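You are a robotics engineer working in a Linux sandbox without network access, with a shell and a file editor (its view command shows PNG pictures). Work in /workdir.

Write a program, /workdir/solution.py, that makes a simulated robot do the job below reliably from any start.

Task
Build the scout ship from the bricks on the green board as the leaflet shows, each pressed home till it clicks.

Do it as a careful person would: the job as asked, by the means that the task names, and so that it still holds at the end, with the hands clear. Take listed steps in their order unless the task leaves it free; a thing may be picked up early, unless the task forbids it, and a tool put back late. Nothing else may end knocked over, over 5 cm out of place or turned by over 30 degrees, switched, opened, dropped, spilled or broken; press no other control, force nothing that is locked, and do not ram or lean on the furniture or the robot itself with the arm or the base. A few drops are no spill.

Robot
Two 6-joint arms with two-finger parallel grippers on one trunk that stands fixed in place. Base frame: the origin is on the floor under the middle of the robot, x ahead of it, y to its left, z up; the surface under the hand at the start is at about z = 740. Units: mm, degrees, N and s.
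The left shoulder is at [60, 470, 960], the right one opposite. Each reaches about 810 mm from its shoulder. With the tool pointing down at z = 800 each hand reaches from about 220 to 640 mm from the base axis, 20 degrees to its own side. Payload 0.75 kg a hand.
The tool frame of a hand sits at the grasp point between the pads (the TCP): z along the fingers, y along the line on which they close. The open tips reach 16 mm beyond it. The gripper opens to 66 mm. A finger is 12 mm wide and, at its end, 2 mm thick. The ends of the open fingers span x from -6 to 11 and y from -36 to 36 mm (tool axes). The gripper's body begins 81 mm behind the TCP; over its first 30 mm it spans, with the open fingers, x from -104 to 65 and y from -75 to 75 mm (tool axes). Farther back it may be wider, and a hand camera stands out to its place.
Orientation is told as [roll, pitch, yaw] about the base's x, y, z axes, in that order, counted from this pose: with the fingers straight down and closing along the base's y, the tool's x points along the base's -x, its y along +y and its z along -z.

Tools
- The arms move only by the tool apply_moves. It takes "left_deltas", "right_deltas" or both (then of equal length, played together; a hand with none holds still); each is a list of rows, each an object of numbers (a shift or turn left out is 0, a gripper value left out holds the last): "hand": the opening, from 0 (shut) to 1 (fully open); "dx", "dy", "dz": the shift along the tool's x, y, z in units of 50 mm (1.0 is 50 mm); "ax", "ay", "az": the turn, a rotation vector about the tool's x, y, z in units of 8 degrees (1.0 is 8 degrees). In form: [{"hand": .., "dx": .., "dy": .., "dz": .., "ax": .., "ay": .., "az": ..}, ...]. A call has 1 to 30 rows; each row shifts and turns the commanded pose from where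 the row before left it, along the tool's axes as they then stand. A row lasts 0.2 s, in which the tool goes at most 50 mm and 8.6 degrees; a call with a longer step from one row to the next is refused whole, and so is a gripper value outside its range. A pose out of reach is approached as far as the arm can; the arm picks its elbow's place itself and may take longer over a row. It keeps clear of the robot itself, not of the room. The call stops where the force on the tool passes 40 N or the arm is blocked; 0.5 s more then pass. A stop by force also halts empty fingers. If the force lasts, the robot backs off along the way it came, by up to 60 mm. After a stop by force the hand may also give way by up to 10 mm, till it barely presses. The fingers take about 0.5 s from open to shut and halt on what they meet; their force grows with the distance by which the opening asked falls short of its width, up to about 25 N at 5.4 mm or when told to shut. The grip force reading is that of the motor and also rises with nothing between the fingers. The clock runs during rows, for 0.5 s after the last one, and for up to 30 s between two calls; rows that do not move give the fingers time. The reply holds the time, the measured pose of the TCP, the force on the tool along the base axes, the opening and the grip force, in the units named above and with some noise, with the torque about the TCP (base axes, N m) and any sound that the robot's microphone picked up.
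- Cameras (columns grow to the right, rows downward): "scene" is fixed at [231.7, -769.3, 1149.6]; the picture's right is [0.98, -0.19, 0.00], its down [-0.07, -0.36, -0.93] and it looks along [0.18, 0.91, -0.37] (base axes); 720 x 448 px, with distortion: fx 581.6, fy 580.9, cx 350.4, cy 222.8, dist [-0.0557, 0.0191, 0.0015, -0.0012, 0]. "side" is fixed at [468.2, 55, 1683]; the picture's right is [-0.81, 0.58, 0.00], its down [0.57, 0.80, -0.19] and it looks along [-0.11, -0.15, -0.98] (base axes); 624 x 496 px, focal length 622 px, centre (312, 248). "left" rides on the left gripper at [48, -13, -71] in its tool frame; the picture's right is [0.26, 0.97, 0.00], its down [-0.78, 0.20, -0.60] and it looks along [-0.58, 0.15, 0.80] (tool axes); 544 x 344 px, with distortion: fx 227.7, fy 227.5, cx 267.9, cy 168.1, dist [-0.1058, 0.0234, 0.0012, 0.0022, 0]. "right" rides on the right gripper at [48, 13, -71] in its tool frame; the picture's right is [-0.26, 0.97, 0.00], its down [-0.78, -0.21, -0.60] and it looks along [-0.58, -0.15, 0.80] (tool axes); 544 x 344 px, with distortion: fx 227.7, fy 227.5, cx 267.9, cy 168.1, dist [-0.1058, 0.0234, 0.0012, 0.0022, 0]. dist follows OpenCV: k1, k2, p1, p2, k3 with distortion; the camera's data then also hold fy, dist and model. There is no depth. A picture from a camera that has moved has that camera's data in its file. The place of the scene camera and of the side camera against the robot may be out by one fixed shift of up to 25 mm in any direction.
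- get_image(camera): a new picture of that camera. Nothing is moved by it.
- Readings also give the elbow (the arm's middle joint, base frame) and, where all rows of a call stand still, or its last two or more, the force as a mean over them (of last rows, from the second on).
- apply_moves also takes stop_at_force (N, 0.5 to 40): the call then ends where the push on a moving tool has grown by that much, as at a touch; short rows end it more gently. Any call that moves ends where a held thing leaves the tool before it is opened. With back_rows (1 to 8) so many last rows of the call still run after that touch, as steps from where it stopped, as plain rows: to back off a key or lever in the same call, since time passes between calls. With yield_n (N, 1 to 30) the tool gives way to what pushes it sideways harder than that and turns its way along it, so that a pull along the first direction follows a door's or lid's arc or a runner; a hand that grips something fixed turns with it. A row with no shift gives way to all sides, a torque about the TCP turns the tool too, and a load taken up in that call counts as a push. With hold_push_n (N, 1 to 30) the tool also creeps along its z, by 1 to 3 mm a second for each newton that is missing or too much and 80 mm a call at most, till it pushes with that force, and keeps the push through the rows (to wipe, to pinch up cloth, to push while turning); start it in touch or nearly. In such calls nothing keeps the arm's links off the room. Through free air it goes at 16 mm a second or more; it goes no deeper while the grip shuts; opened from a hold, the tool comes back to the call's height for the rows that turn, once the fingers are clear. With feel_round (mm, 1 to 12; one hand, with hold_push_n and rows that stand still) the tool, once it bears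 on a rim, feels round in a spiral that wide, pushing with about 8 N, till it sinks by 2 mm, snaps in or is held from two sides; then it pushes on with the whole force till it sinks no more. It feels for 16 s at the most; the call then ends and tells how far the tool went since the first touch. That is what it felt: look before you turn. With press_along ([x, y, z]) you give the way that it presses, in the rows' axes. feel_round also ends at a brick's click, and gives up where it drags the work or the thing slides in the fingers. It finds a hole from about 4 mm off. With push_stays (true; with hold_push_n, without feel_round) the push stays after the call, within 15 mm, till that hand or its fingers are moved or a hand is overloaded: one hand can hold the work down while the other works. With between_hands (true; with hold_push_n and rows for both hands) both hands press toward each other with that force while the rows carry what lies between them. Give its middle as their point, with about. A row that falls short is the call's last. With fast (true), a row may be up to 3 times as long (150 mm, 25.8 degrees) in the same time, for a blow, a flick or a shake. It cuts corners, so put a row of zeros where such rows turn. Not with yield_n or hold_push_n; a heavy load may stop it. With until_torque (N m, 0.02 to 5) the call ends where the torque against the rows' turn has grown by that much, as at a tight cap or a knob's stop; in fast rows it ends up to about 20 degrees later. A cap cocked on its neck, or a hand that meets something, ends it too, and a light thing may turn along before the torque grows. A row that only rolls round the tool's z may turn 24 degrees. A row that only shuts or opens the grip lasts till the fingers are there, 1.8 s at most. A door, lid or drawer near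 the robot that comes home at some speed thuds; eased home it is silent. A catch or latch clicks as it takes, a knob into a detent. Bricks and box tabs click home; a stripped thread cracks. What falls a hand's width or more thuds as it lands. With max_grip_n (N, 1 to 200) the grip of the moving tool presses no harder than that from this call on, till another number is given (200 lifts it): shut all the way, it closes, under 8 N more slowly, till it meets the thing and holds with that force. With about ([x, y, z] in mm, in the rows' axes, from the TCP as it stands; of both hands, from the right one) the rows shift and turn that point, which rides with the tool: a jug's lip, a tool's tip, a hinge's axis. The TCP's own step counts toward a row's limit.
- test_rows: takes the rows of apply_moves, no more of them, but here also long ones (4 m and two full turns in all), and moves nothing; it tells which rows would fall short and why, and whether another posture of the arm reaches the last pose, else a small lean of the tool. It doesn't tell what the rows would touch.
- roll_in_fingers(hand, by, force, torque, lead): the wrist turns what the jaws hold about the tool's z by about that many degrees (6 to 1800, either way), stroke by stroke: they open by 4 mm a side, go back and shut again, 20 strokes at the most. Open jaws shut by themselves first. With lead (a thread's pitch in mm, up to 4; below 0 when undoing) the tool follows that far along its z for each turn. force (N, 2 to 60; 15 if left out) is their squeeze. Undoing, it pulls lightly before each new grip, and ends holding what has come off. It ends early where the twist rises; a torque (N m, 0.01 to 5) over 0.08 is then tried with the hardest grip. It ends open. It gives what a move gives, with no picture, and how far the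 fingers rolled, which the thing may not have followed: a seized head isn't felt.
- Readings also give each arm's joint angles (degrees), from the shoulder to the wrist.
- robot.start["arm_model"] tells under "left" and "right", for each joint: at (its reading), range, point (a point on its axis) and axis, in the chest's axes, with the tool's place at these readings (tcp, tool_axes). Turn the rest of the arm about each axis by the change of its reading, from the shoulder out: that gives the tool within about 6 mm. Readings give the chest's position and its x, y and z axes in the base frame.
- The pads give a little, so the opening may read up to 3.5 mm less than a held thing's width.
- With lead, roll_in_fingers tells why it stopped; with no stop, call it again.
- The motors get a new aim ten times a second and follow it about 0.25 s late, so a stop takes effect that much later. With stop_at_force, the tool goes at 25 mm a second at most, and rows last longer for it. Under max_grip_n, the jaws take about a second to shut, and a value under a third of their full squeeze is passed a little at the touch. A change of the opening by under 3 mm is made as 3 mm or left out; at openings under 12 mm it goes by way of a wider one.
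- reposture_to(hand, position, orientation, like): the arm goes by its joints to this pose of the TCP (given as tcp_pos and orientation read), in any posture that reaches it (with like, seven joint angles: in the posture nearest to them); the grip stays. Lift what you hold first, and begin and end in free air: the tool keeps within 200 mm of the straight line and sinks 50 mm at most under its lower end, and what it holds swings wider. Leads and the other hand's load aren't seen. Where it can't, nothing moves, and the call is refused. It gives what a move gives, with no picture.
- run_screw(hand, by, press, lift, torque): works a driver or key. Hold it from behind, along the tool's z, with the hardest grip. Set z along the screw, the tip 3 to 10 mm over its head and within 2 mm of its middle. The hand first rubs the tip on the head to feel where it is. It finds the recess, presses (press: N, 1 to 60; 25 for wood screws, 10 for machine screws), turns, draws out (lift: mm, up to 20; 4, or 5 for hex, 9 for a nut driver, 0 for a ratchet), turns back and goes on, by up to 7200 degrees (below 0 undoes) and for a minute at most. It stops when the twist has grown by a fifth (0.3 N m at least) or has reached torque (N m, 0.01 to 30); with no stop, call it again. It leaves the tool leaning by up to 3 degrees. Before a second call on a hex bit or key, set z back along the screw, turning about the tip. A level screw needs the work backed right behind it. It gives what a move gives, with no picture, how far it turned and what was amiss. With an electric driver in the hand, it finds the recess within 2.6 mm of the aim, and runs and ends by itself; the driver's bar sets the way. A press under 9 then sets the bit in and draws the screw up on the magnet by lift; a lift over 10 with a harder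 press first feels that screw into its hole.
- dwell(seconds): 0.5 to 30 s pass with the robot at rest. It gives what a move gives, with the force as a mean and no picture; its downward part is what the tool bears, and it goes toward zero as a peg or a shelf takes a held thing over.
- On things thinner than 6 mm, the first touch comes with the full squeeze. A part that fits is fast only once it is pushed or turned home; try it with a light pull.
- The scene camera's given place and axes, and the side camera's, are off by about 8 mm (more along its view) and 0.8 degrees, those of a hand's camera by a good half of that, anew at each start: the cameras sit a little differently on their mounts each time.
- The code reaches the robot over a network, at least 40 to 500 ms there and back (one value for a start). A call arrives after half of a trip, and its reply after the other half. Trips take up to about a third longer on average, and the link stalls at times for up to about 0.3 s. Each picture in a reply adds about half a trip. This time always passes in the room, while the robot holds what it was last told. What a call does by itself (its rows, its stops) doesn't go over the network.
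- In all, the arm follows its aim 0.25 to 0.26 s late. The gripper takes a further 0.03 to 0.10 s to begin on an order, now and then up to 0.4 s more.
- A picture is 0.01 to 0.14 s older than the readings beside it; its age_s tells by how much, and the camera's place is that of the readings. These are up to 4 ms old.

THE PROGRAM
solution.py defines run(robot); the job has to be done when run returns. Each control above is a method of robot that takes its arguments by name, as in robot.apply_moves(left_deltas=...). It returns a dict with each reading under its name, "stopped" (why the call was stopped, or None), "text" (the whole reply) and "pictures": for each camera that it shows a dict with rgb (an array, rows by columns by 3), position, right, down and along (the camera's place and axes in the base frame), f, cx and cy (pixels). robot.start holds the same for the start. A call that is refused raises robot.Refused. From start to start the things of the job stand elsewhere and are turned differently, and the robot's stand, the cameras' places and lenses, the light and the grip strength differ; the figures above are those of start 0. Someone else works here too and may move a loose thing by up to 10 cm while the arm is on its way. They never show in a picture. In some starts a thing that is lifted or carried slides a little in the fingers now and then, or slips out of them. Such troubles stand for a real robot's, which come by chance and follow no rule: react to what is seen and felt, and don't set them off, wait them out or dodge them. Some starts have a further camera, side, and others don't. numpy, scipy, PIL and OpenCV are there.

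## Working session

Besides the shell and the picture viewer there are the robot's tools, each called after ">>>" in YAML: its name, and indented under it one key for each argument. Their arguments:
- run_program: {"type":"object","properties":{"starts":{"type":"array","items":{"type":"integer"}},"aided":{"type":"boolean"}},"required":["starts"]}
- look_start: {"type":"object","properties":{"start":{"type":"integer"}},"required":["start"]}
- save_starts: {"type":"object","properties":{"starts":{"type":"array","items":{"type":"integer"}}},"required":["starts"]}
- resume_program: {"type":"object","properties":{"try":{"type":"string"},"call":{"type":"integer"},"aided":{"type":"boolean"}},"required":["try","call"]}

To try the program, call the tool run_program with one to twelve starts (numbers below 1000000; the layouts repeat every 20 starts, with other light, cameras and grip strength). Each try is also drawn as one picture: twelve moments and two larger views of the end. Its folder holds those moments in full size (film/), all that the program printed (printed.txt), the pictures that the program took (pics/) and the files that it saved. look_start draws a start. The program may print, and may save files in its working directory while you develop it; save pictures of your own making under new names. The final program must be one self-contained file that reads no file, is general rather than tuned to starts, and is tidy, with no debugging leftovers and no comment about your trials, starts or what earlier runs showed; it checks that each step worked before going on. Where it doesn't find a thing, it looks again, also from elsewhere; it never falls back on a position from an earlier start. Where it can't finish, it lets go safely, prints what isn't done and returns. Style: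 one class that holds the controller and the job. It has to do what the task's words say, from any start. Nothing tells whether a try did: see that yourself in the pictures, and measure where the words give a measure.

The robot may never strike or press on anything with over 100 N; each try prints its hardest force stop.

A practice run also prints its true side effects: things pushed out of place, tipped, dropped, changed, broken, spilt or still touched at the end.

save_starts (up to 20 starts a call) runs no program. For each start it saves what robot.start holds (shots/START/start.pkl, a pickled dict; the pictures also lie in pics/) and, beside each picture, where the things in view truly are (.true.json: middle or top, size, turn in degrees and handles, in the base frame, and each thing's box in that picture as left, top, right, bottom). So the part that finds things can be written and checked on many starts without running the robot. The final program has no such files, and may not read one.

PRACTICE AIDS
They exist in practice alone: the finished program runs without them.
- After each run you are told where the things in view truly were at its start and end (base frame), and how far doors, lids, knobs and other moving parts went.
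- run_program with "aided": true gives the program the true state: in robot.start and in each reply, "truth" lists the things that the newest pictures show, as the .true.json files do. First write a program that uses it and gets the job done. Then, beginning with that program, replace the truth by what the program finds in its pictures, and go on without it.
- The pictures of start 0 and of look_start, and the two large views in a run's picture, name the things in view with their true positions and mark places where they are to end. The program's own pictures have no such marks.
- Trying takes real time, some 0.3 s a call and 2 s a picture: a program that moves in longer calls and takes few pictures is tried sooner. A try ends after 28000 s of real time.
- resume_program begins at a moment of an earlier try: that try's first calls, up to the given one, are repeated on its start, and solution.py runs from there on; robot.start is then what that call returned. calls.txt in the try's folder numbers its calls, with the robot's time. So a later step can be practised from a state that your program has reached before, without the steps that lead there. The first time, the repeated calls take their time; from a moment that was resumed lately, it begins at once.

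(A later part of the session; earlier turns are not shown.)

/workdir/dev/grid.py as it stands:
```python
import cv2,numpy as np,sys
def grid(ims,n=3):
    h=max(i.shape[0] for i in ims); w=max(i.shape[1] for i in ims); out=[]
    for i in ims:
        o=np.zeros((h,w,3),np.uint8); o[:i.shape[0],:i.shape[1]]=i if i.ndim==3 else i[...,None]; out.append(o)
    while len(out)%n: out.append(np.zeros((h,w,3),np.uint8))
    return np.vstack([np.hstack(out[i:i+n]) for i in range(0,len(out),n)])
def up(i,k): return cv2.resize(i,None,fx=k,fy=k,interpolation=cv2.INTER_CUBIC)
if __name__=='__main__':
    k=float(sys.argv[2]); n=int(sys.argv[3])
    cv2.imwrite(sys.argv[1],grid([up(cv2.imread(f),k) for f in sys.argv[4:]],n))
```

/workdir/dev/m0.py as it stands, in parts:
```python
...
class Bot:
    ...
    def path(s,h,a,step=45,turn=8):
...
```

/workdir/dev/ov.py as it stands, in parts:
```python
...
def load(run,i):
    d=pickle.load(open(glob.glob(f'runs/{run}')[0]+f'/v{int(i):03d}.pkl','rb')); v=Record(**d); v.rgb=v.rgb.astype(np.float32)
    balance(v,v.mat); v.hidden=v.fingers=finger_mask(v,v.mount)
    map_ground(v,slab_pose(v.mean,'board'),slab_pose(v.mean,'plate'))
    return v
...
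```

```bash
cd /workdir && sed -n 480,652p src/f_job.py; cat dev/log.py
```

```text
    def effort(self, hand, pose):
        """The strain of working at a pose and of coming to it from above and along the fingers."""
        return max(strain(self.reach(hand, p)) for p in (pose, shifted(z=30) @ pose, pose @ shifted(z=-30)))

    def picking(self, hand, room, pose, grip):
        """The cost of taking a brick that lies at this pose, and the opening to come in with."""
        cost = self.effort(hand, pose @ grip.pose)
        if cost == np.inf:
            return cost, None
        way = [pose @ grip.pose @ shifted(z=-back) for back in (0, 5, 11, 19, 30)]
        return min((cost + 14 - spare + crowding(hand_clearance(room, way, grip.width + spare)), grip.width + spare)
                   for spare in (14, 10, 6))

    def seat_grips(self, part, room):
        """The grips, by either hand, with which a brick can be brought to its seat."""
        grips = []
        for hand, grip in product(HANDS, upright_grips(part.shape)):
            pose = self.seat(part) @ grip.pose
            cost = grip.cost + self.effort(hand, pose)
            if cost < np.inf:
                gap = min(hand_clearance(room, [pose], grip.width + spare) for spare in (2, 9))
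                grips.append(Record(**{**vars(grip), "hand": hand, "cost": cost + crowding(gap + .5)}))
        return [grip for grip in grips if grip.cost < np.inf]

    def building_grip(self, shape, pose, grips, room, seen_by=HANDS):
        """The best of these grips for a brick that stands upright at this pose, or None."""
        best = None
        for grip, angle in product(sorted(grips, key=lambda grip: grip.cost), shape.alike):
            cost = grip.cost + 10 * (grip.hand not in seen_by)
            if best is None or cost < best.cost:
                turned = pose @ frame(about_z(angle))
                more, opening = self.picking(grip.hand, room, turned, grip)
                if cost + more < (np.inf if best is None else best.cost):
                    best = Record(**{**vars(grip), "cost": cost + more, "opening": opening, "brick_pose": turned})
        return best

    def set_down_plan(self, hand, shape, in_hand, origin, grips, room):
        """Where and how to put a brick down so that it is nearer to being built in with these grips, or None."""
        spots, gaps = free_spots(room)

        def span(side):
            return np.linalg.norm((spots - SHOULDER[side])[:, :2], axis=1)

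        builder = min(grips, key=lambda grip: grip.cost).hand if grips else hand
        costs = (.05 * np.linalg.norm(spots - origin, axis=1) + 1.5 * np.maximum(42 - gaps, 0)
                 + 8 * (spots[:, 2] < BOARD_TOP) + sum(.3 * np.maximum(np.abs(span(side) - 470) - 70, 0)
                                                       for side in (hand, builder)))
        chosen = []
        for index in np.argsort(costs):
            if len(chosen) < 6 and all(np.linalg.norm(spots[index] - spots[other]) > 30 for other in chosen):
                chosen.append(index)
        options, roll = [], self.joints(hand)[5]
        for release, index, heading in product(releases(shape, in_hand)[:6], chosen, range(0, 360, 20)):
            place = frame(about_z(heading), spots[index])
            joints = self.reach(hand, place @ release.tool)
            cost = release.cost + costs[index] + strain(joints)
            if cost < np.inf:
                askew = abs(place[:3, 0] @ unit((spots[index] - SHOULDER[hand]) * [1, 1, 0]))
                options.append(Record(tool=place @ release.tool, rest=place @ release.rest, upright=release.upright,
                                      cost=cost + .01 * abs(joints[5] - roll) + 30 * askew * (not release.upright)))
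        best = None
        for option in sorted(options, key=lambda option: option.cost)[:120]:
            if best is not None and option.cost > best.cost - 5:
                break
            way = [option.tool @ shifted(z=-back) for back in (0, 10, 20, 30)]
            option.cost += self.effort(hand, option.tool) + crowding(hand_clearance(room, way, FULL_OPENING / 2) + 2)
            if option.upright and option.cost < np.inf:
                onward = self.building_grip(shape, option.rest, grips, room)
                option.cost += 100 if onward is None else .3 * onward.cost
            if option.cost < (np.inf if best is None else best.cost):
                best = option
        return best

    def righting_grip(self, brick, grips, room, rolls):
        """The best grip for putting a brick down again, upright and in reach of these grips, or None."""
        options = []
        for grip in any_grips(brick.shape, brick.pose, rolls):
            in_hand, ways = squared(inverse(grip.pose), grip.closing), None
            for hand in HANDS:
                cost, opening = self.picking(hand, room, brick.pose, grip)
                if cost < np.inf and (ways := ways or releases(brick.shape, in_hand)):
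                    cost += grip.cost + 10 * (hand not in brick.seen_by)
                    options.append((cost + ways[0].cost, in_hand, Record(
                        **{**vars(grip), "cost": cost}, hand=hand, opening=opening, brick_pose=brick.pose)))
        best = None
        for least, in_hand, grip in sorted(options, key=lambda option: option[0])[:8]:
            if best is None or least < best.cost - 30:
                plan = self.set_down_plan(grip.hand, brick.shape, in_hand, brick.centre, grips, room)
                grip.cost += np.inf if plan is None else plan.cost
                if grip.cost < (np.inf if best is None else best.cost):
                    best = grip
        return best

    # ------------------------------------------------------------ handling a brick

    def take(self, brick, grip):
        """Grips a brick and lifts it."""
        hand, pose = grip.hand, grip.brick_pose
        self.use(hand)
        self.travel(hand, self.reach(hand, pose @ grip.pose @ shifted(z=-30)), grip.opening)
        self.go(hand, pose @ grip.pose @ shifted(z=-17), 7)
        sighting = self.sighting(self.look(hand), brick.colour, brick.centre, brick.shape.radius + 10)
        prior = (resting(brick.shape, pose, carry(pose, brick.shape.hull)[:, 2].min()) if brick.flat
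                 else (pose, np.diag(np.repeat([1., 1.], 3) ** -2.)))
        pose = refine(brick.shape, [sighting], pose, prior)
        brick.seen_by = set()
        if likeness(brick.shape, sighting, inverse(sighting.camera) @ pose) < -40:
            brick.pose = None
            raise RuntimeError(f"the {brick.colour} brick isn't where it was")
        self.close_on(brick, pose, grip)
        if not self.lift():
            self.let_go()
            self.plate_lost = True
            raise RuntimeError(f"the {brick.colour} brick sticks to the plate")

    def close_on(self, brick, pose, grip):
        """Shuts the fingers on a brick that lies at this pose, once they are at the right depth."""
        hand, goal, short = grip.hand, pose @ grip.pose, 1.3
        self.settle(hand, goal @ shifted(z=-12), 1.2, 3)
        for retries in range(4, -1, -1):
            self.go(hand, goal @ shifted(z=-short - 3.5), 4)
            self.go(hand, goal @ shifted(z=-short), 3)
            for gripping in (False, True):
                if gripping:
                    self.rest(hand)
                    self.set_fingers(hand, 0, max_grip_n=4)
                miss = carry(inverse(goal) @ self.tool(hand), PAD) - PAD
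                amiss = retries and not (-1.8 < miss[2] < 1.2 and np.hypot(*miss[:2]) < 2.5 + gripping)
                if amiss:
                    break
            if not amiss:
                break
            if gripping:
                self.set_fingers(hand, grip.opening)
            short += .6 * np.clip(miss[2], -2.5, 2.5)
        in_hand = inverse(self.tool(hand)) @ pose
        self.set_fingers(hand, 0, max_grip_n=200)
        if abs(self.opening(hand) + .8 - grip.width) > 1.3:
            self.set_fingers(hand, grip.opening)
            raise RuntimeError(f"the fingers didn't close squarely on the {brick.colour} brick")
        self.strike(brick)
        self.held = Record(hand=hand, colour=brick.colour, shape=brick.shape, width=grip.width,
                           pose=squared(in_hand, grip.closing))
        self.held.expected = self.held.pose

    def lift(self):
        """Lifts the gripped brick; if the plate comes along, it lowers both again and returns False."""
        hand = self.held.hand
        start = self.tool(hand)
        self.go(hand, shifted(z=30) @ start, 10)
        view = self.look(hand)
        self.check_grip(view)
        if "plate" in view.fitting or not self.on_plate(carry(start @ self.held.pose, MIDDLE)):
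            return True
        self.loose = [brick for brick in self.loose if brick.count > 1]
        for height, pace in ((10, 6), (3, 3), (0, 2)):
            self.go(hand, shifted(z=height) @ start, pace, False)
        return False

    def check_grip(self, view):
        """Measures how the brick sits between the fingers."""
        held = self.held
        if self.opening(held.hand) < held.width - 4:
            raise RuntimeError(f"the {held.colour} brick slipped out of the fingers")
        held.pose, held.score = fit_held(held.shape, view, self.mount(held.hand), held.expected)

    def let_go(self):
        """Opens the fingers, rocks them free if studs block them, and draws back; returns the loose brick."""
        held, hand = self.held, self.held.hand
        pose = self.tool(hand) @ held.pose
        self.held, self.last_seen = None, carry(pose, MIDDLE)
        brick = self.list_brick(held.colour, self.last_seen, 150, 5, held.shape)

# ---- development only
import pickle, traceback, time
np.set_printoptions(precision=2,suppress=True,linewidth=200)
_F=open('o.txt','w')
def P(*a): print(*a,file=_F,flush=True)
_PICS=[]
def _wrap(name,after):
    f=getattr(ShipBuilder,name)
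    def g(s,*a,**k):
        r=f(s,*a,**k); after(s,r,*a,**k); return r
    setattr(ShipBuilder,name,g)
def _digested(s,r,v,*a,**k):
    v.n=len(_PICS)
    d={k:getattr(v,k) for k in('hand','joints','opening','focal','centre','lens','pose')}; d['rgb']=v.rgb.astype(np.uint8)
    d.update(t=s.now['t'],mat=s.mat[v.hand],mount=s.mount(v.hand),mean=s.belief.mean.copy(),held=None if s.held is None else(s.held.colour,[k for k in SHAPES if SHAPES[k] is s.held.shape][0],s.held.pose.copy()),built=len(s.built),loose=[(b.colour,b.centre,b.pose) for b in s.loose])
    _PICS.append(v.n); pickle.dump(d,open(f'v{v.n:03d}.pkl','wb'))
    P(f"  view {v.n} t={s.now['t']:.0f}",v.hand[0],{k[0]:(int(t.hits),int(t.free)) for k,t in getattr(v,'fits',{}).items()},s.belief.mean[42:],len(s.loose))
_wrap('digest',_digested)
def _fitted(s,r,b,vs):
    P('  fit',b.colour,b.centre,None if r is None else(round(r),b.flat,round(tilt_of(b.pose)),round(heading_of(b.pose))))
_wrap('fit',_fitted)
def sound(s): return [l for l in s.now['text'].split('\n') if ':' not in l or l.split(':')[0] not in s.now]
def sound(s): return [l for l in s.now['text'].split('\n') if not l.startswith(('t:','stops so','left_','right_','chest','left joints','right joints'))]
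def _T(s): return f"t={s.now['t']:.0f}"
def _tr(s,col):
    return [(t['name'][:18],t['centre'],t.get('yaw'),t.get('tilt')) for t in s.now.get('truth',[]) if t['name'].startswith(col)]
_hear0=ShipBuilder.hear
def _hear(s,r):
    _hear0(s,r); z=sound(s)
    if s.now['t']>1700: raise SystemError('abort')
    if 'pictures' in r and r['pictures'] and len(_PICS)>1: z=[l for l in z if 'heard' in l]
    if z: P('   ',_T(s),z)
ShipBuilder.hear=_hear
def _pre(name,before):
    f=getattr(ShipBuilder,name)
    def g(s,*a,**k):
        before(s,*a,**k); return f(s,*a,**k)
    setattr(ShipBuilder,name,g)
def _adding(s,p): s.part=p; P('=====',p.colour,p.seat[:3,3],_T(s))
_pre('add',_adding)
_pre('take',lambda s,b,g:P('TAKE',_T(s),b.colour,g.hand,'cost',round(g.cost),'open',round(g.opening),'tooltilt',round(180-tilt_of(g.brick_pose@g.pose)),'q',s.reach(g.hand,g.brick_pose@g.pose).round(),'want',step_between(frame(DOWN),inverse(g.pose))))
_wrap('take',lambda s,r,b,g:P('  held',step_between(frame(DOWN),s.held.pose),s.opening(g.hand)))
_wrap('lift',lambda s,r:P('  lifted',r))
_wrap('showing',lambda s,r,v,p:P('  showing',v.n,round(r,2)))
_wrap('set_fingers',lambda s,r,h,w,**k:P('    fingers',round(w),s.opening(h),'z',round(carry(s.tool(h),PAD)[2],2)))
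_pre('close_on',lambda s,b,p,g:P('    close goal z',round(carry(p@g.pose,PAD)[2],2)))
for _n in('locate_plate','set_down','hover','land','press','let_go','recover'): _pre(_n,lambda s,*a,_n=_n:P(_n.upper(),_T(s)))
def _where(s,h):
    if not hasattr(s,'part'): return None
    T=inverse(s.seat(s.part))@s.tool(h)
    o=step_between(np.eye(4),T@s.held.pose) if s.held else carry(T,PAD)-[0,0,11.3]
    return o if np.abs(o[:2]).max()<15 else None
def _sent(s,r,h,*a,**k):
    o=_where(s,h)
    if o is not None and o[2]<20: P('     ',_T(s),o,s.now[h+'_contact_force'],s.opening(h))
_wrap('send',_sent)
def _seen(s,r,h,n=False):
    if n: P('      seen',_where(s,h))
_wrap('look',_seen)
_wrap('check_grip',lambda s,r,v:P('  grip',v.n,round(s.held.score),np.r_[(carry(s.held.pose,MIDDLE)-carry(s.held.expected,MIDDLE))[::2],step_between(s.held.expected,s.held.pose)[4]],s.opening(s.held.hand)))
_wrap('land',lambda s,r,p:P('  landed',s.off_seat(p),'inhand',(carry(s.held.pose,MIDDLE)-carry(s.held.expected,MIDDLE))[::2],s.now[s.held.hand+'_contact_force']))
_wrap('slide',lambda s,r,p,pl,l:P('  slid',_T(s),pl,s.off_seat(p),s.now[s.held.hand+'_contact_force']))
_wrap('push',lambda s,r,h,a,m,o:P('  pushed',_T(s),round(r,2),_where(s,h),'clicks',s.clicks))
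_print=print
def print(*a,**k):
    _print(*a,**k)
    if not k: _print('PRINT',*a,file=_F,flush=True)
class _Count:
    def __init__(s,r): s._r=r; s.n=0; s.start=r.start; s.Refused=r.Refused
    def __getattr__(s,k):
        f=getattr(s._r,k)
        def g(**a): s.n+=1; return f(**a)
        return g
class _Pk(pickle.Pickler):
    def persistent_id(s,o): return 'cycle' if isinstance(o,cycle) else next((k for k in SHAPES if SHAPES[k] is o),None)
class _Un(pickle.Unpickler):
    def persistent_load(s,k): return cycle(SEEKING) if k=='cycle' else SHAPES[k]
def _snap(s,name,*a):
    d={k:v for k,v in vars(s).items() if k not in('robot','now','troubles')}
    with open(f's{s.robot.n:04d}.pkl','wb') as f: _Pk(f).dump((d,a))
    P('  SNAP',name,s.robot.n)
for _n in('add','build_in','set_down'): _pre(_n,lambda s,*a,_n=_n:_snap(s,_n,*a))
def restore(robot,run,n):
    s=ShipBuilder(_Count(robot)); d,a=_Un(open(f'/workdir/runs/{run}/s{n:04d}.pkl','rb')).load(); vars(s).update(d); s.robot.n=n
    return s,a
def run(robot):
    try: ShipBuilder(_Count(robot)).build()
    except Exception: P(traceback.format_exc()); print('EXC')
_M=open('m.txt','w')
def _m(s,tag,h,goal=None,extra=''):
    print_=_print; print_(tag,h[0],s.now['t'],*np.round(np.r_[s.aim[h],s.joints(h),np.zeros(6) if goal is None else goal,s.now[h+'_contact_force']],3),extra,file=_M,flush=True)
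_wrap('send',lambda s,r,h,a,*x,**k:_m(s,'S',h,a[0],len(a)))
_wrap('drive',lambda s,r,h,g,pace=40.,grip=None,free=True:_m(s,'D' if free else 'C',h,g[-1],pace))
_wrap('set_fingers',lambda s,r,h,w,**k:_m(s,'F',h,None,w))
_wrap('picture',lambda s,r,h:_m(s,'V',h,None,0))
_wrap('anchor',lambda s,r,h:_m(s,'A',h,None,0))
def resume(robot,CASES,upto=8):
    t=robot.start['t']; run_,n=CASES[min(CASES,key=lambda k:abs(k-t))]
    s,a=restore(robot,run_,n); _PICS.extend([0]*300); s.part=a[0]
    try:
        if len(a)>1:
            try: any(s.build_in(*a) for _ in range(3))
            except s.troubles as e: print(e); s.recover()
        s.add(a[0])
        for k in range(len(s.built),upto): s.add(make_part(k))
        print('done',len(s.built))
    except Exception: P(traceback.format_exc()); print('EXC')
```

```bash
cd /workdir && grep -n "def pressings" -A28 src/*.py; grep -n "t=79[0-9]\|t=8[0-4][0-9]" runs/039_start55/o.txt | cut -c1-150 | head -90; ls runs/039_start55/pics | head -40 | tr '\n' ' '
```

```text
src/e_room.py:105:def pressings(shape, axes):
src/e_room.py-106-    """Openings and poses (brick frame) for pressing a brick home with a tool at this attitude: first with a
src/e_room.py-107-    fingertip on each row of studs, then with shut fingers on one corner after the other."""
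src/e_room.py-108-    columns = shape.studs[:, 0]
src/e_room.py-109-    low_edge = np.array([-4.8 * np.sign(axes[2, 0]) * (abs(axes[2, 0]) > .07), 0, 0])
src/e_room.py-110-    toward = np.sign((axes @ low_edge)[0])
src/e_room.py-111-    rear, front = columns.min(), columns.max()
src/e_room.py-112-    for opening, x, y in ((6, columns.mean(), 0), (0, rear, 4), (0, front, -4), (0, rear, -4), (0, front, 4)):
src/e_room.py-113-        x = columns[np.abs(columns - x - toward).argmin()] + .8 * toward if toward else max(x, 6 - shape.half[0])
src/e_room.py-114-        yield opening, frame(axes, [x, y, HEIGHT + STUD_HEIGHT] - axes @ (PAD + low_edge))
src/e_room.py-115-
src/e_room.py-116-
src/e_room.py-117-def topple(shape, axes):
src/e_room.py-118-    """For a brick let go at this attitude, free to roll about y: the angle it falls through, and its lead on
src/e_room.py-119-    the attitude from which it would fall the other way."""
src/e_room.py-120-    points = (shape.hull - MIDDLE + np.array([1.3, 0, .5]) * shape.sloped) @ axes.T
src/e_room.py-121-    angles = np.radians(np.arange(-120, 121, 2))
src/e_room.py-122-    heights = (np.outer(np.sin(angles), points[:, 0]) - np.outer(np.cos(angles), points[:, 2])).max(1)
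src/e_room.py-123-    way = 1 if heights[61] < heights[59] else -1
src/e_room.py-124-    fall = np.argmax(np.diff(heights[60::way]) > 0)
src/e_room.py-125-    return 2 * way * fall, 2 * np.argmax(np.diff(heights[60 + way * fall::-way]) < 0) - 2 * fall
src/e_room.py-126-
src/e_room.py-127-
src/e_room.py-128-def releases(shape, in_hand):
src/e_room.py-129-    """Ways to let go of a held brick on level ground at the origin, those that leave it most upright first."""
src/e_room.py-130-    points, slack = hand_points(FULL_OPENING / 2)
src/e_room.py-131-    options = []
src/e_room.py-132-    for pitch in PITCHES:
src/e_room.py-133-        tool = frame(about_y(pitch) @ DOWN)
152:  view 325 t=792 l {'b': (70, 71), 'p': (84, 84)} [482.54 -58.9  -89.73 419.73 -56.96 -36.46] 5
155:      t=794 [ 0.79  0.75 11.74  0.23  0.39  0.02] [-3.0, 5.3, 0.3] 14.8
156:  view 326 t=794 l {'b': (67, 69), 'p': (82, 82)} [482.45 -58.86 -89.74 419.24 -57.01 -36.38] 5
159:      t=797 [3.49 0.34 4.73 0.05 0.14 0.28] [-3.4, 5.4, 0.1] 14.8
160:LAND t=797
161:      t=798 [ 3.91  0.78  2.24  0.06 -0.16  0.28] [4.1, -7.1, 0.4] 14.8
162:      t=800 [ 4.49  0.67  2.16 -0.03 -0.57  0.05] [3.4, -5.6, 1.7] 14.8
163:      t=802 [ 5.43  0.4   2.07 -0.02 -0.87 -0.15] [-1.4, 3.8, 6.1] 14.8
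165:  slid t=802 [-0.6  0. ] [5.78 0.39 1.7 ] [-1.4, 3.8, 6.1]
166:  view 327 t=802 l {'b': (64, 65), 'p': (74, 74)} [482.46 -58.85 -89.74 419.59 -57.15 -36.3 ] 5
168:      t=804 [ 2.13  1.03  0.7  -0.2  -1.16 -0.01] [5.5, -6.7, 8.8] 14.8
169:  slid t=804 [-0.6  0. ] [2.13 1.03 0.7 ] [5.5, -6.7, 8.8]
170:      t=806 [ 1.6   1.15  0.61 -0.29 -1.36  0.16] [4.1, -5.0, 15.5] 14.8
171:      t=807 [ 0.33  1.29 -1.3  -0.2  -1.16  0.19] [5.2, -7.4, 21.1] 14.8
172:      t=808 [-0.01  1.42 -1.3  -0.2  -1.16  0.29] [4.3, -4.3, 22.9] 14.8
173:      t=810 [-0.07  1.5  -1.4  -0.2  -1.16  0.29] [3.5, -3.7, 27.1] 14.8
174:      t=812 [-0.29  1.71 -1.31 -0.29 -1.07  0.36] [4.0, -5.2, 30.1] 14.8
175:      t=813 [-1.35  1.6  -1.23 -0.4  -0.77  0.33] [1.3, -0.5, 6.6] 14.8
176:  pushed t=813 2.01 [-1.35  1.6  -1.23 -0.4  -0.77  0.33] clicks 6
177:LET_GO t=813
179:      t=816 [-11.25   3.8   13.18] [3.4, -6.1, -0.8] 24.8
180:PRESS t=816
181:  view 328 t=816 l {'b': (64, 68), 'p': (90, 92)} [482.4  -58.87 -89.74 417.55 -54.98 -37.14] 6
185:      t=820 [ 0.44 -0.09  7.95] [3.7, -5.3, -0.4] 5.6
186:      t=821 [-0.06  0.21  4.06] [1.3, -0.1, 1.1] 5.6
187:      t=823 [0.38 0.34 3.26] [-1.7, 2.6, 14.7] 5.6
188:      t=824 [0.38 0.38 3.16] [0.4, 1.3, 20.6] 5.6
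189:      t=826 [0.41 0.41 3.17] [1.8, -1.3, 24.2] 5.6
190:      t=827 [0.35 0.47 3.17] [4.8, -5.1, 28.3] 5.6
191:      t=829 [0.37 0.58 3.07] [2.0, -1.6, 33.6] 5.6
192:      t=830 [0.37 0.6  3.07] [2.4, -4.8, 34.8] 5.6
193:      t=831 [0.11 0.23 3.46] [-2.5, 3.4, 6.0] 5.6
194:  pushed t=831 0.99 [0.11 0.23 3.46] clicks 6
195:  view 329 t=833 l {'b': (70, 74), 'p': (98, 100)} [482.38 -58.87 -89.74 417.63 -55.18 -37.11] 6
198:      t=837 [-2.02  3.97  8.07] [-2.4, 4.1, 0.3] 0.0
199:      t=838 [-0.66  3.62  7.89] [-2.1, 3.5, 1.6] 0.0
200:      t=840 [-0.07  5.09  3.19] [-2.1, 4.4, 0.6] 0.0
201:      t=842 [0.74 6.06 2.9 ] [-0.2, -0.4, 12.4] 0.0
202:      t=843 [ 1.19 10.13  1.69] [-2.6, 3.6, 18.6] 0.0
203:      t=846 [ -3.96  10.5  -15.3 ] [0.0, 0.2, -2.4] 0.0
204:  pushed t=846 22.52 [ -3.96  10.5  -15.3 ] clicks 6
205:      t=848 [-12.34  10.76   6.69] [3.1, -5.1, -1.2] 0.0
206:  view 330 t=848 l {'b': (59, 66), 'p': (79, 96)} [482.34 -58.87 -89.73 408.1  -66.36 -37.52] 6
1001_right.json 1001_right.png 1003_right.json 1003_right.png 1005_right.json 1005_right.png 1007_right.json 1007_right.png 1009_right.json 1009_right.png 1011_right.json 1011_right.png 1013_right.json 1013_right.png 1015_right.json 1015_right.png 385_right.json 385_right.png 399_right.json 399_right.png 401_right.json 401_right.png 403_right.json 403_right.png 406_left.json 406_left.png 408_left.json 408_left.png 412_left.json 412_left.png 432_left.json 432_left.png 435_left.json 435_left.png 443_right.json 443_right.png 445_right.json 445_right.png 448_right.json 448_right.png 
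```

View /workdir/runs/039_start55/film.png

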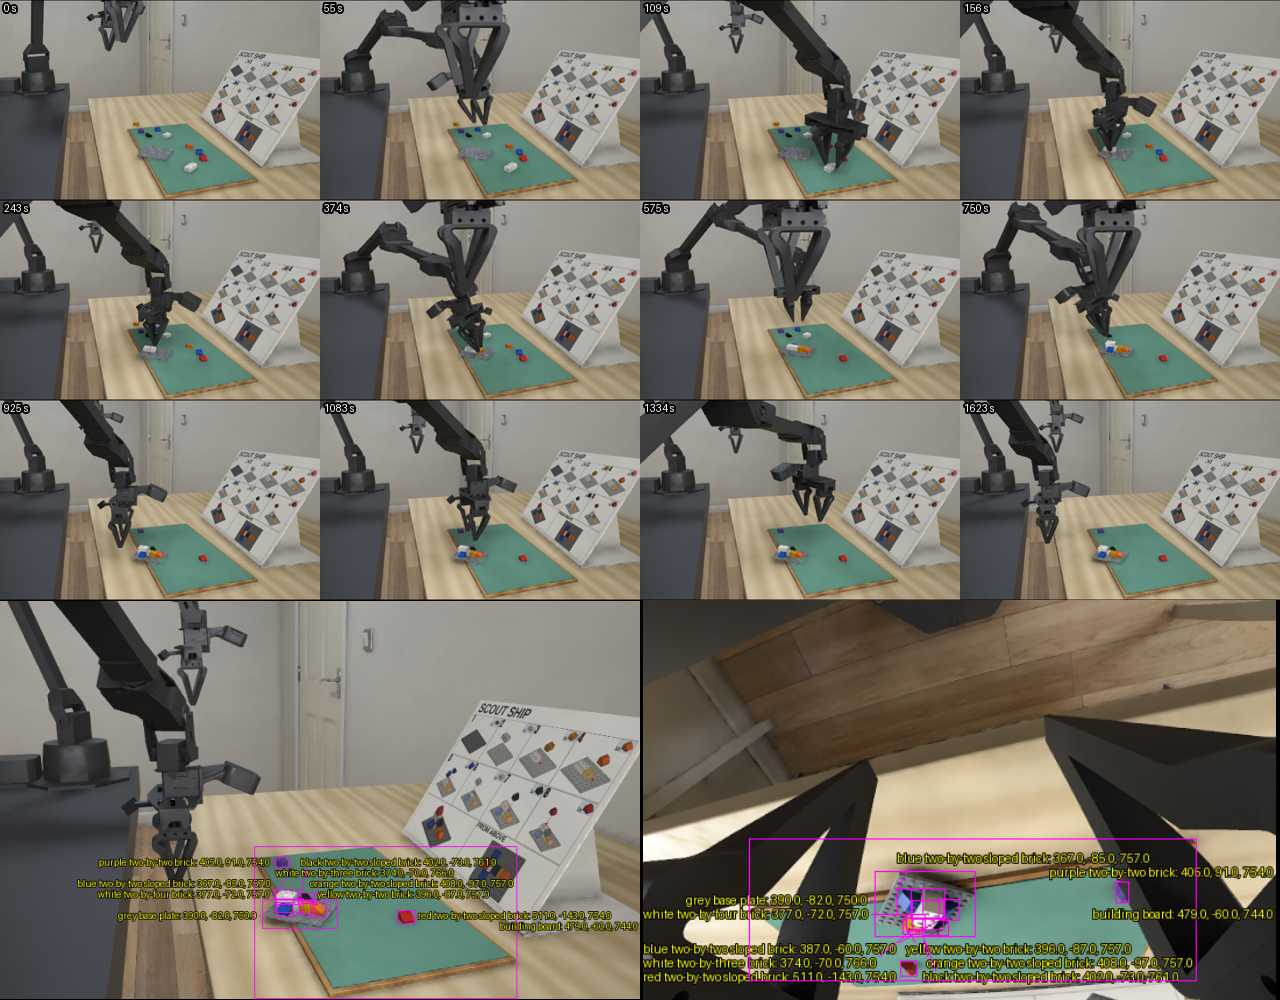

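>>> resume_program:
  try: "034_start53"
  call: 243

```text
start 53: the program ran to its end; ended at 491 s after 93 calls; force stops 0; side effects: none; picture: runs/040_start53/film.png
truly, at the start (base frame, mm): grey base plate middle [381.0, -10.0, 750.0], turned -89.0 degrees; white two-by-four brick middle [316.0, 70.0, 751.0], turned -130.0 degrees; yellow two-by-two brick middle [392.0, 134.0, 754.0], turned -168.0 degrees; orange two-by-two sloped brick middle [448.0, -94.0, 754.0], turned 32.0 degrees; blue two-by-two sloped brick middle [434.0, 261.0, 746.0], turned 55.0 degrees; blue two-by-two sloped brick middle [363.0, 54.0, 754.0], turned 65.0 degrees; white two-by-three brick middle [311.0, -105.0, 746.0], turned -88.0 degrees; black two-by-two sloped brick middle [459.0, 95.0, 754.0], turned 95.0 degrees; red two-by-two sloped brick middle [406.0, 66.0, 754.0], turned -89.0 degrees; purple two-by-two brick middle [356.0, 140.0, 754.0], turned -86.0 degrees; building board middle [430.0, -10.0, 744.0], turned -90.0 degrees; scout ship leaflet middle [710.0, 34.0, 873.0], turned -99.0 degrees
truly, at the end (base frame, mm): grey base plate middle [388.0, -6.0, 750.0], turned -87.0 degrees; white two-by-four brick middle [388.0, -22.0, 757.0], turned 93.0 degrees; yellow two-by-two brick middle [387.0, 2.0, 757.0], turned 3.0 degrees; orange two-by-two sloped brick middle [386.0, 18.0, 757.0], turned 93.0 degrees; blue two-by-two sloped brick middle [404.0, -22.0, 757.0], turned 3.0 degrees; blue two-by-two sloped brick middle [372.0, -23.0, 757.0], turned -177.0 degrees; white two-by-three brick middle [311.0, -105.0, 746.0], turned -88.0 degrees; black two-by-two sloped brick middle [459.0, 94.0, 754.0], turned 95.0 degrees; red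 two-by-two sloped brick middle [406.0, 66.0, 754.0], turned -88.0 degrees; purple two-by-two brick middle [356.0, 140.0, 754.0], turned -86.0 degrees
done 5
```

>>> resume_program:
  try: "034_start42"
  call: 459

```text
start 42: the program ran to its end; ended at 1022 s after 241 calls; force stops 0; side effects: none; picture: runs/041_start42/film.png
truly, at the start (base frame, mm): grey base plate middle [425.0, 24.0, 750.0], turned 160.0 degrees; white two-by-four brick middle [509.0, -129.0, 754.0], turned -116.0 degrees; yellow two-by-two brick middle [347.0, 171.0, 746.0], turned -168.0 degrees; orange two-by-two sloped brick middle [417.0, -52.0, 754.0], turned 127.0 degrees; blue two-by-two sloped brick middle [438.0, 262.0, 746.0], turned -82.0 degrees; blue two-by-two sloped brick middle [530.0, 55.0, 754.0], turned 64.0 degrees; white two-by-three brick middle [405.0, -116.0, 754.0], turned -88.0 degrees; black two-by-two sloped brick middle [468.0, 104.0, 754.0], turned 90.0 degrees; red two-by-two sloped brick middle [535.0, -31.0, 754.0], turned 133.0 degrees; purple two-by-two brick middle [406.0, 140.0, 754.0], turned -86.0 degrees; building board middle [480.0, -10.0, 744.0], turned -90.0 degrees
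truly, at the end (base frame, mm): grey base plate middle [429.0, 23.0, 750.0], turned 162.0 degrees; white two-by-four brick middle [414.0, 28.0, 757.0], turned 162.0 degrees; yellow two-by-two brick middle [437.0, 21.0, 757.0], turned -108.0 degrees; orange two-by-two sloped brick middle [452.0, 16.0, 757.0], turned -18.0 degrees; blue two-by-two sloped brick middle [409.0, 13.0, 757.0], turned -108.0 degrees; blue two-by-two sloped brick middle [419.0, 43.0, 757.0], turned 72.0 degrees; white two-by-three brick middle [410.0, 29.0, 766.0], turned 162.0 degrees; black two-by-two sloped brick middle [468.0, 104.0, 754.0], turned 90.0 degrees; red two-by-two sloped brick middle [535.0, -31.0, 754.0], turned 133.0 degrees; purple two-by-two brick middle [406.0, 140.0, 754.0], turned -86.0 degrees
white brick: the fingers didn't close squarely on the white brick
done 6
```

>>> resume_program:
  try: "034_start52"
  call: 192

```text
start 52: the program ran to its end; ended at 401 s after 110 calls; force stops 0; side effects: none; picture: runs/042_start52/film.png
truly, at the start (base frame, mm): grey base plate middle [393.0, 37.0, 750.0], turned -89.0 degrees; white two-by-four brick middle [454.0, -58.0, 754.0], turned -78.0 degrees; yellow two-by-two brick middle [363.0, 239.0, 751.0], turned -153.0 degrees; orange two-by-two sloped brick middle [411.0, 117.0, 754.0], turned 162.0 degrees; blue two-by-two sloped brick middle [444.0, 280.0, 746.0], turned -84.0 degrees; blue two-by-two sloped brick middle [377.0, 102.0, 754.0], turned -76.0 degrees; white two-by-three brick middle [310.0, 12.0, 746.0], turned 68.0 degrees; black two-by-two sloped brick middle [448.0, 149.0, 754.0], turned -171.0 degrees; red two-by-two sloped brick middle [457.0, 3.0, 754.0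], turned 74.0 degrees; building board middle [442.0, 37.0, 744.0], turned -90.0 degrees; purple two-by-two brick middle [368.0, 187.0, 754.0], turned -86.0 degrees; scout ship leaflet middle [691.0, 1.0, 873.0], turned -92.0 degrees
truly, at the end (base frame, mm): grey base plate middle [402.0, 35.0, 750.0], turned -91.0 degrees; white two-by-four brick middle [401.0, 19.0, 757.0], turned -91.0 degrees; yellow two-by-two brick middle [402.0, 43.0, 757.0], turned 180.0 degrees; orange two-by-two sloped brick middle [402.0, 59.0, 757.0], turned 90.0 degrees; blue two-by-two sloped brick middle [444.0, 280.0, 746.0], turned -84.0 degrees; blue two-by-two sloped brick middle [377.0, 101.0, 754.0], turned -76.0 degrees; white two-by-three brick middle [310.0, 12.0, 746.0], turned 68.0 degrees; black two-by-two sloped brick middle [448.0, 148.0, 754.0], turned -171.0 degrees; red two-by-two sloped brick middle [457.0, 2.0, 754.0], turned 74.0 degrees; purple two-by-two brick middle [368.0, 187.0, 754.0], turned -86.0 degrees
orange brick: the orange brick sticks to the plate
done 3
```

>>> resume_program:
  try: "034_start44"
  call: 131

```text
start 44: the program ran to its end; ended at 317 s after 95 calls; force stops 1, the hardest at 43 N; side effects: none; picture: runs/043_start44/film.png
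truly, at the start (base frame, mm): grey base plate middle [332.0, -123.0, 750.0], turned -88.0 degrees; white two-by-four brick middle [257.0, -106.0, 748.0], turned 83.0 degrees; yellow two-by-two brick middle [346.0, 133.0, 746.0], turned 146.0 degrees; orange two-by-two sloped brick middle [363.0, -38.0, 754.0], turned -56.0 degrees; blue two-by-two sloped brick middle [296.0, 100.0, 746.0], turned 74.0 degrees; blue two-by-two sloped brick middle [428.0, -196.0, 754.0], turned 31.0 degrees; white two-by-three brick middle [261.0, -152.0, 749.0], turned 109.0 degrees; black two-by-two sloped brick middle [279.0, -50.0, 754.0], turned -36.0 degrees; red two-by-two sloped brick middle [324.0, -55.0, 754.0], turned 3.0 degrees; purple two-by-two brick middle [306.0, 27.0, 754.0], turned -86.0 degrees; building board middle [381.0, -123.0, 744.0], turned -90.0 degrees; scout ship leaflet middle [634.0, -157.0, 873.0], turned -83.0 degrees
truly, at the end (base frame, mm): grey base plate middle [332.0, -124.0, 750.0], turned -88.0 degrees; white two-by-four brick middle [332.0, -140.0, 757.0], turned 92.0 degrees; yellow two-by-two brick middle [331.0, -116.0, 757.0], turned -178.0 degrees; orange two-by-two sloped brick middle [363.0, -38.0, 754.0], turned -56.0 degrees; blue two-by-two sloped brick middle [296.0, 100.0, 746.0], turned 74.0 degrees; blue two-by-two sloped brick middle [386.0, -229.0, 754.0], turned 35.0 degrees; white two-by-three brick middle [261.0, -152.0, 749.0], turned 108.0 degrees; black two-by-two sloped brick middle [279.0, -49.0, 754.0], turned -36.0 degrees; red two-by-two sloped brick middle [324.0, -55.0, 754.0], turned 3.0 degrees; building board middle [381.0, -123.0, 744.0], turned -90.0 degrees; scout ship leaflet middle [634.0, -157.0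, 873.0], turned -83.0 degrees; purple two-by-two brick middle [306.0, 27.0, 754.0], turned -86.0 degrees
done 2
```

```bash
cd /workdir && cat dev/pr.py; python3 dev/pr.py '03[2-9]_*' | cut -c1-200 | tail -50
```

```text
"""pr.py pattern : one line for each attempt at building in"""
import re,glob,sys
for f in sorted(glob.glob(f'runs/{sys.argv[1]}/o.txt')):
    out=[];line=None;last=None;prev=None
    def flush():
        global line
        if line and (len(sys.argv)>2 or not re.fullmatch(r'\S+ +p-?\d+ t\d+ s\S+ CLICK',line.strip())): out.append(line)
        line=None
    for l in open(f):
        if l.startswith('====='): flush(); col=l.split()[1][:3]
        if l.startswith('TAKE'): flush(); pitch=l.split('tooltilt')[1].split()[0]
        if l.startswith('HOVER'): flush(); line=f"{col} p{pitch} t{l.split('=')[1].strip()}"; kind='s'; zs=[]; clk=False
        if line is None: continue
        m=re.match(r'\s+t=\d+ \[([^\]]*)\] \[([^\]]*)\] ([\d.]+)',l)
        if m: zs.append((float(m[1].split()[2]),float(m[2].split(',')[2])))
        if 'heard' in l and 'click' in l: clk=True
        if l.startswith('  slid'): v=[x.replace(',',' ').split() for x in re.findall(r'\[([^\]]*)\]',l)]; at=','.join(f'{float(x):.1f}' for x in v[1]); zs=[]
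        if l.startswith('PRESS'): kind='P'; zs=[]
        if l.startswith('  pushed'):
            z=[a for a,F in zs if F>9]
            line+=(f" s({at})>{l.split()[2]}" if kind=='s' else f" P{z[0] if z else 99:.1f}>{min(z) if z else 99:.1f}")+(' CLICK' if clk else ''); clk=False; zs=[]
        if l.startswith('  lifted'): line+=' '+l.strip()
        if l.startswith('PRINT') and 'ship is' not in l: line+=' !'+l.split(':')[-1].strip()[:40]
    flush(); print('##',f.split('/')[1]); print('\n'.join(out))
## 034_start41

## 034_start42
whi p0 t141 s(0.1,0.3,1.2)>2.79 P0.3>0.1 CLICK
## 034_start44
whi p0 t118 s(0.2,-0.2,1.9)>inf P1.6>0.1 CLICK
blu p15 t320 s(-0.3,-0.9,1.9)>1.5 s(-0.2,-1.1,0.6)>0.2 s(-0.2,-1.0,0.5)>0.29 P2.0>0.8 P1.1>1.0 CLICK
## 034_start45
whi p8 t109 s(1.3,0.6,1.6)>0.9 s(1.2,0.3,1.6)>inf P2.3>2.0 P0.9>0.6 P99.0>99.0 P0.9>0.6 P99.0>99.0 lifted False P0.9>0.7 CLICK
yel p0 t312 s(-0.7,-1.7,1.7)>2.11 P0.8>0.4 CLICK
ora p15 t419 s(-1.9,-1.2,1.9)>3.27 P3.2>3.0 P1.5>1.1 P2.8>2.5 P1.8>1.3 P2.8>1.3 lifted True
whi p0 t749 s(0.6,-2.0,1.7)>3.47 P0.1>-0.0 CLICK
red p8 t886 s(0.1,-0.0,1.4)>3.17 P-9.1>-9.1 P99.0>99.0 P-8.8>-8.8 P99.0>99.0 P99.0>99.0 !the fingers didn't close squarely on the
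## 034_start49
whi p15 t123 s(-0.1,0.2,1.2)>3.98 P1.1>0.6 P1.0>0.8 CLICK
ora p15 t259 s(2.0,-0.2,0.3)>3.33 P-1.3>-1.3 P-1.1>-1.3 P-0.8>-1.1 P-1.0>-1.6 P-1.0>-1.0 !the fingers didn't close squarely on the
blu p0 t446 s(-0.8,-1.9,1.5)>2.38 P1.3>1.0 P1.2>0.9 P0.1>-0.5 P0.1>-0.6 CLICK
whi p8 t611 s(1.0,1.4,1.8)>2.13 P1.9>1.3 P1.8>1.4 P1.7>0.8 P0.9>0.1 P0.6>-0.3 CLICK
## 034_start51
whi p0 t423 !the white brick can't be built in as it 
whi p0 t465 !the white brick can't be built in as it 
## 034_start52
yel p0 t188 s(-0.6,0.2,1.4)>1.02 s(0.2,-0.7,0.8)>0.41 s(0.1,-0.7,0.8)>0.5 P0.4>0.4 CLICK
blu p0 t352 s(-6.3,-5.5,2.3)>2.79 lifted True
## 034_start53

## 034_start55
whi p0 t126 s(-0.0,0.4,1.3)>2.81 P1.4>1.3 P1.2>-1.3 P1.8>1.7 P1.5>1.4 P1.4>1.1 lifted False P1.0>0.0 CLICK
yel p22 t330 s(2.0,0.4,2.8)>3.2 P1.8>1.7 CLICK
whi p22 t669 s(-0.4,1.1,0.9)>3.13 P2.6>2.5 P2.5>1.6 !the plate isn't where it was !PRINT no white brick of the right kind w !white, black, red.
## 034_start58
whi p0 t85 s(-0.2,0.0,1.2)>3.45 P-0.2>-0.7 CLICK
blu p0 t289 !the left hand was stopped on its way
blu p0 t343 s(-0.8,-0.0,1.8)>0.32 s(-0.7,0.6,1.6)>0.2 s(-0.7,-1.0,1.7)>0.2 P1.5>1.4 P1.4>1.4 P1.7>1.6 P1.6>1.5 P1.6>1.6 lifted True
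## 034_start59
whi p0 t103 s(0.1,0.1,1.4)>2.02 P1.1>-0.2 CLICK
ora p0 t250 !the orange brick can't be built in as it
ora p0 t283 s(-0.8,-1.0,1.9)>1.07 s(-0.6,-1.1,1.2)>1.76 s(-0.4,-1.1,-0.3)>0.02 P2.2>2.1 P1.8>1.7 P1.2>0.9 P1.6>0.3 CLICK
red p8 t674 s(0.0,0.1,2.0)>1.69 s(0.6,-0.2,0.4)>1.41 CLICK
## 035_start51

## 036_start51

## 037_start40
red p0 t592 s(0.3,0.3,1.5)>1.13 CLICK !PRINT done 8
## 038_start41
bla p0 t586 s(-0.3,0.2,1.4)>1.53 CLICK !PRINT done 7
## 039_start55
whi p15 t720 s(0.3,-0.2,1.3)>5.19 P1.9>1.4 CLICK
bla p22 t788 s(2.1,1.0,0.7)>2.01 P3.3>3.1 P2.9>1.7 P99.0>99.0 P-5.4>-5.4 P99.0>99.0 !the fingers didn't close squarely on the !it can't be gripped where it lies !PRINT EXC
```

```bash
cd /workdir && grep -n "view\|fit black" runs/039_start55/o.txt | sed -n 32,75p | cut -c1-110; cat dev/ov.py | head -30
```

```text
206:  view 330 t=848 l {'b': (59, 66), 'p': (79, 96)} [482.34 -58.87 -89.73 408.1  -66.36 -37.52] 6
217:  view 331 t=860 l {'b': (58, 61), 'p': (92, 103)} [482.31 -58.85 -89.74 406.65 -64.6  -37.74] 6
227:  view 332 t=871 l {'b': (58, 62), 'p': (92, 103)} [482.29 -58.83 -89.74 406.17 -64.09 -37.87] 6
236:  view 333 t=881 l {'b': (57, 61), 'p': (92, 99)} [482.28 -58.83 -89.74 404.75 -62.32 -37.63] 6
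239:  view 334 t=884 l {'b': (67, 70), 'p': (86, 95)} [482.24 -58.84 -89.74 404.6  -61.85 -37.53] 6
256:  view 335 t=909 r {'b': (71, 84)} [482.29 -58.8  -89.73 404.65 -61.84 -37.52] 9
257:  view 336 t=913 r {'b': (85, 86)} [482.22 -58.75 -89.75 404.58 -61.81 -37.53] 10
258:  fit black [419.41 -55.   764.37] None
259:  view 337 t=916 r {'b': (14, 14), 'p': (0, 0)} [482.18 -58.76 -89.74 404.56 -61.83 -37.53] 8
260:  view 338 t=923 r {'b': (113, 119)} [482.08 -58.77 -89.73 404.49 -61.83 -37.53] 9
261:  view 339 t=925 r {'b': (88, 95)} [482.02 -58.75 -89.74 404.44 -61.83 -37.53] 9
262:  view 340 t=930 r {'b': (68, 75)} [482.09 -58.76 -89.75 404.47 -61.83 -37.53] 8
263:  view 341 t=932 r {'b': (92, 99)} [482.08 -58.75 -89.75 404.47 -61.83 -37.53] 8
264:  view 342 t=938 r {'b': (89, 95)} [482.09 -58.73 -89.74 404.49 -61.82 -37.53] 8
265:  view 343 t=940 r {'b': (90, 97)} [482.05 -58.72 -89.74 404.47 -61.82 -37.53] 8
266:  view 344 t=942 r {'b': (81, 87)} [482.01 -58.76 -89.74 404.44 -61.84 -37.53] 9
267:  view 345 t=944 r {'b': (88, 95)} [482.09 -58.79 -89.74 404.48 -61.86 -37.53] 9
268:  view 346 t=948 r {'b': (107, 114)} [482.   -58.85 -89.75 404.43 -61.86 -37.54] 9
269:  fit black [400.37 -80.15 752.  ] None
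270:  view 347 t=956 l {'b': (170, 176)} [482.   -58.67 -89.75 404.52 -62.03 -37.55] 8
271:  view 348 t=963 r {'b': (126, 132), 'p': (30, 74)} [481.85 -58.59 -89.77 405.68 -62.82 -37.49] 9
272:  view 349 t=969 l {'b': (125, 125), 'p': (0, 7)} [481.84 -58.42 -89.76 405.63 -62.77 -37.48] 9
273:  view 350 t=976 r {'b': (106, 113), 'p': (13, 37)} [481.69 -58.4  -89.79 405.56 -62.71 -37.5 ] 9
274:  view 351 t=978 r {'b': (81, 81)} [481.68 -58.39 -89.79 405.57 -62.72 -37.51] 9
275:  view 352 t=985 l {'b': (72, 75)} [481.69 -58.53 -89.8  405.62 -62.81 -37.52] 9
276:  view 353 t=992 r {'b': (56, 56)} [481.83 -58.44 -89.78 405.73 -62.77 -37.5 ] 9
277:  view 354 t=998 l {'b': (151, 151)} [481.84 -58.41 -89.79 405.74 -62.75 -37.51] 9
278:  view 355 t=1003 r {'b': (52, 54), 'p': (0, 0)} [481.76 -58.43 -89.8  405.67 -62.79 -37.51] 9
279:  view 356 t=1008 l {'b': (89, 89), 'p': (0, 0)} [481.74 -58.36 -89.8  405.64 -62.77 -37.51] 9
280:  view 357 t=1014 r {'b': (75, 75), 'p': (0, 6)} [481.58 -58.35 -89.82 405.54 -62.73 -37.53] 9
281:  view 358 t=1019 l {'b': (36, 36), 'p': (0, 0)} [481.6  -58.35 -89.83 405.56 -62.73 -37.53] 9
282:  view 359 t=1025 r {'b': (20, 22), 'p': (0, 0)} [481.69 -58.24 -89.81 405.64 -62.67 -37.52] 9
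283:  view 360 t=1029 r {'b': (103, 110)} [481.78 -58.22 -89.81 405.68 -62.65 -37.51] 11
284:  view 361 t=1033 r {'b': (47, 50)} [481.84 -58.22 -89.81 405.7  -62.64 -37.51] 12
285:  fit black [389.78 -50.49 776.9 ] None
286:  view 362 t=1036 r {'b': (0, 0), 'p': (0, 0)} [481.84 -58.22 -89.81 405.7  -62.64 -37.51] 10
287:  view 363 t=1040 r {'p': (20, 69)} [481.84 -58.22 -89.81 405.7  -62.64 -37.51] 7
288:  view 364 t=1043 r {'b': (84, 91)} [481.93 -58.23 -89.81 405.72 -62.64 -37.51] 8
289:  view 365 t=1047 r {'b': (37, 43)} [481.94 -58.23 -89.82 405.73 -62.64 -37.51] 9
290:  fit black [402.57 -71.24 760.05] (16, False, 56, -47)
291:  view 366 t=1054 r {'b': (79, 87)} [481.94 -58.21 -89.81 405.73 -62.63 -37.51] 9
292:  fit black [402.57 -71.24 760.05] None
293:  view 367 t=1058 r {'b': (79, 87)} [481.89 -58.19 -89.81 405.72 -62.62 -37.51] 9
295:  view 368 t=1062 r {'b': (53, 60)} [481.97 -58.21 -89.81 405.74 -62.62 -37.51] 9
"""ov.py run ids... : logged views with the believed held brick (magenta), ship (cyan) and plate studs (yellow)"""
import sys,glob,pickle; sys.path.insert(0,'dev')
from grid import *
for n in sorted(glob.glob('src/*.py')): exec(compile(open(n).read(),n,'exec'))
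np.set_printoptions(precision=2,suppress=True,linewidth=220)
def parts(): return [Record(colour=c, shape=SHAPES[k], seat=frame(about_z(h), (x, y, l * HEIGHT))) for c,k,x,y,l,h in STEPS]
def load(run,i):
    d=pickle.load(open(glob.glob(f'runs/{run}')[0]+f'/v{int(i):03d}.pkl','rb')); v=Record(**d); v.rgb=v.rgb.astype(np.float32)
    balance(v,v.mat); v.hidden=v.fingers=finger_mask(v,v.mount)
    map_ground(v,slab_pose(v.mean,'board'),slab_pose(v.mean,'plate'))
    return v
BOX=(185,55,355,195)
def canvas(v,k=3,box=BOX): return up(v.rgb.astype(np.uint8)[box[1]:box[3],box[0]:box[2],::-1],k).copy()
def dots(im,v,pts,col,k=3,box=BOX,r=1):
    for p in project(v,pts): cv2.circle(im,tuple(np.round(np.clip((p-box[:2]+.5)*k-.5,-999,9999)).astype(int)),r,col,-1)
def brick(im,v,shape,seen,col,**k):
    e=brick_edges(shape,inverse(seen)[:3,3],True); dots(im,v,carry(seen,np.vstack([e.points,np.c_[shape.studs,np.full(len(shape.studs),11.3)]])),col,**k)
if __name__=='__main__':
    ims=[]
    for i in sys.argv[2:]:
        v=load(sys.argv[1],i); im=canvas(v); C=inverse(v.pose)@slab_pose(v.mean,'plate')
        if v.held: brick(im,v,SHAPES[v.held[1]],inverse(v.mount)@v.held[2],(255,0,255))
        for p in parts()[:v.built]: brick(im,v,p.shape,C@p.seat,(255,255,0))
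        dots(im,v,carry(C,np.array([[x,y,1.7] for x in range(-36,37,8) for y in range(-28,29,8)])),(0,255,255))
        cv2.putText(im,str(i),(4,16),0,.6,(0,255,255),2); ims.append(im)
    cv2.imwrite('view/a.png',grid(ims,3 if len(ims)!=4 else 2))
```

```bash
cd /workdir && cat > dev/raw.py <<'E'
"""raw.py run ids... : logged views, whole"""
import sys,glob,pickle,cv2; sys.path.insert(0,'dev')
from grid import *
ims=[]
for i in sys.argv[2:]:
    d=pickle.load(open(glob.glob(f'runs/{sys.argv[1]}')[0]+f'/v{int(i):03d}.pkl','rb')); im=d['rgb'][:,:,::-1].copy()
    cv2.putText(im,str(i),(4,16),0,.6,(0,255,255),2); ims.append(im)
cv2.imwrite('view/a.png',grid(ims,3 if len(ims)!=4 else 2))
E
python3 dev/raw.py 039_start55 328 329 330 335 336 346 364 365 366
```

```text
(no output)
```

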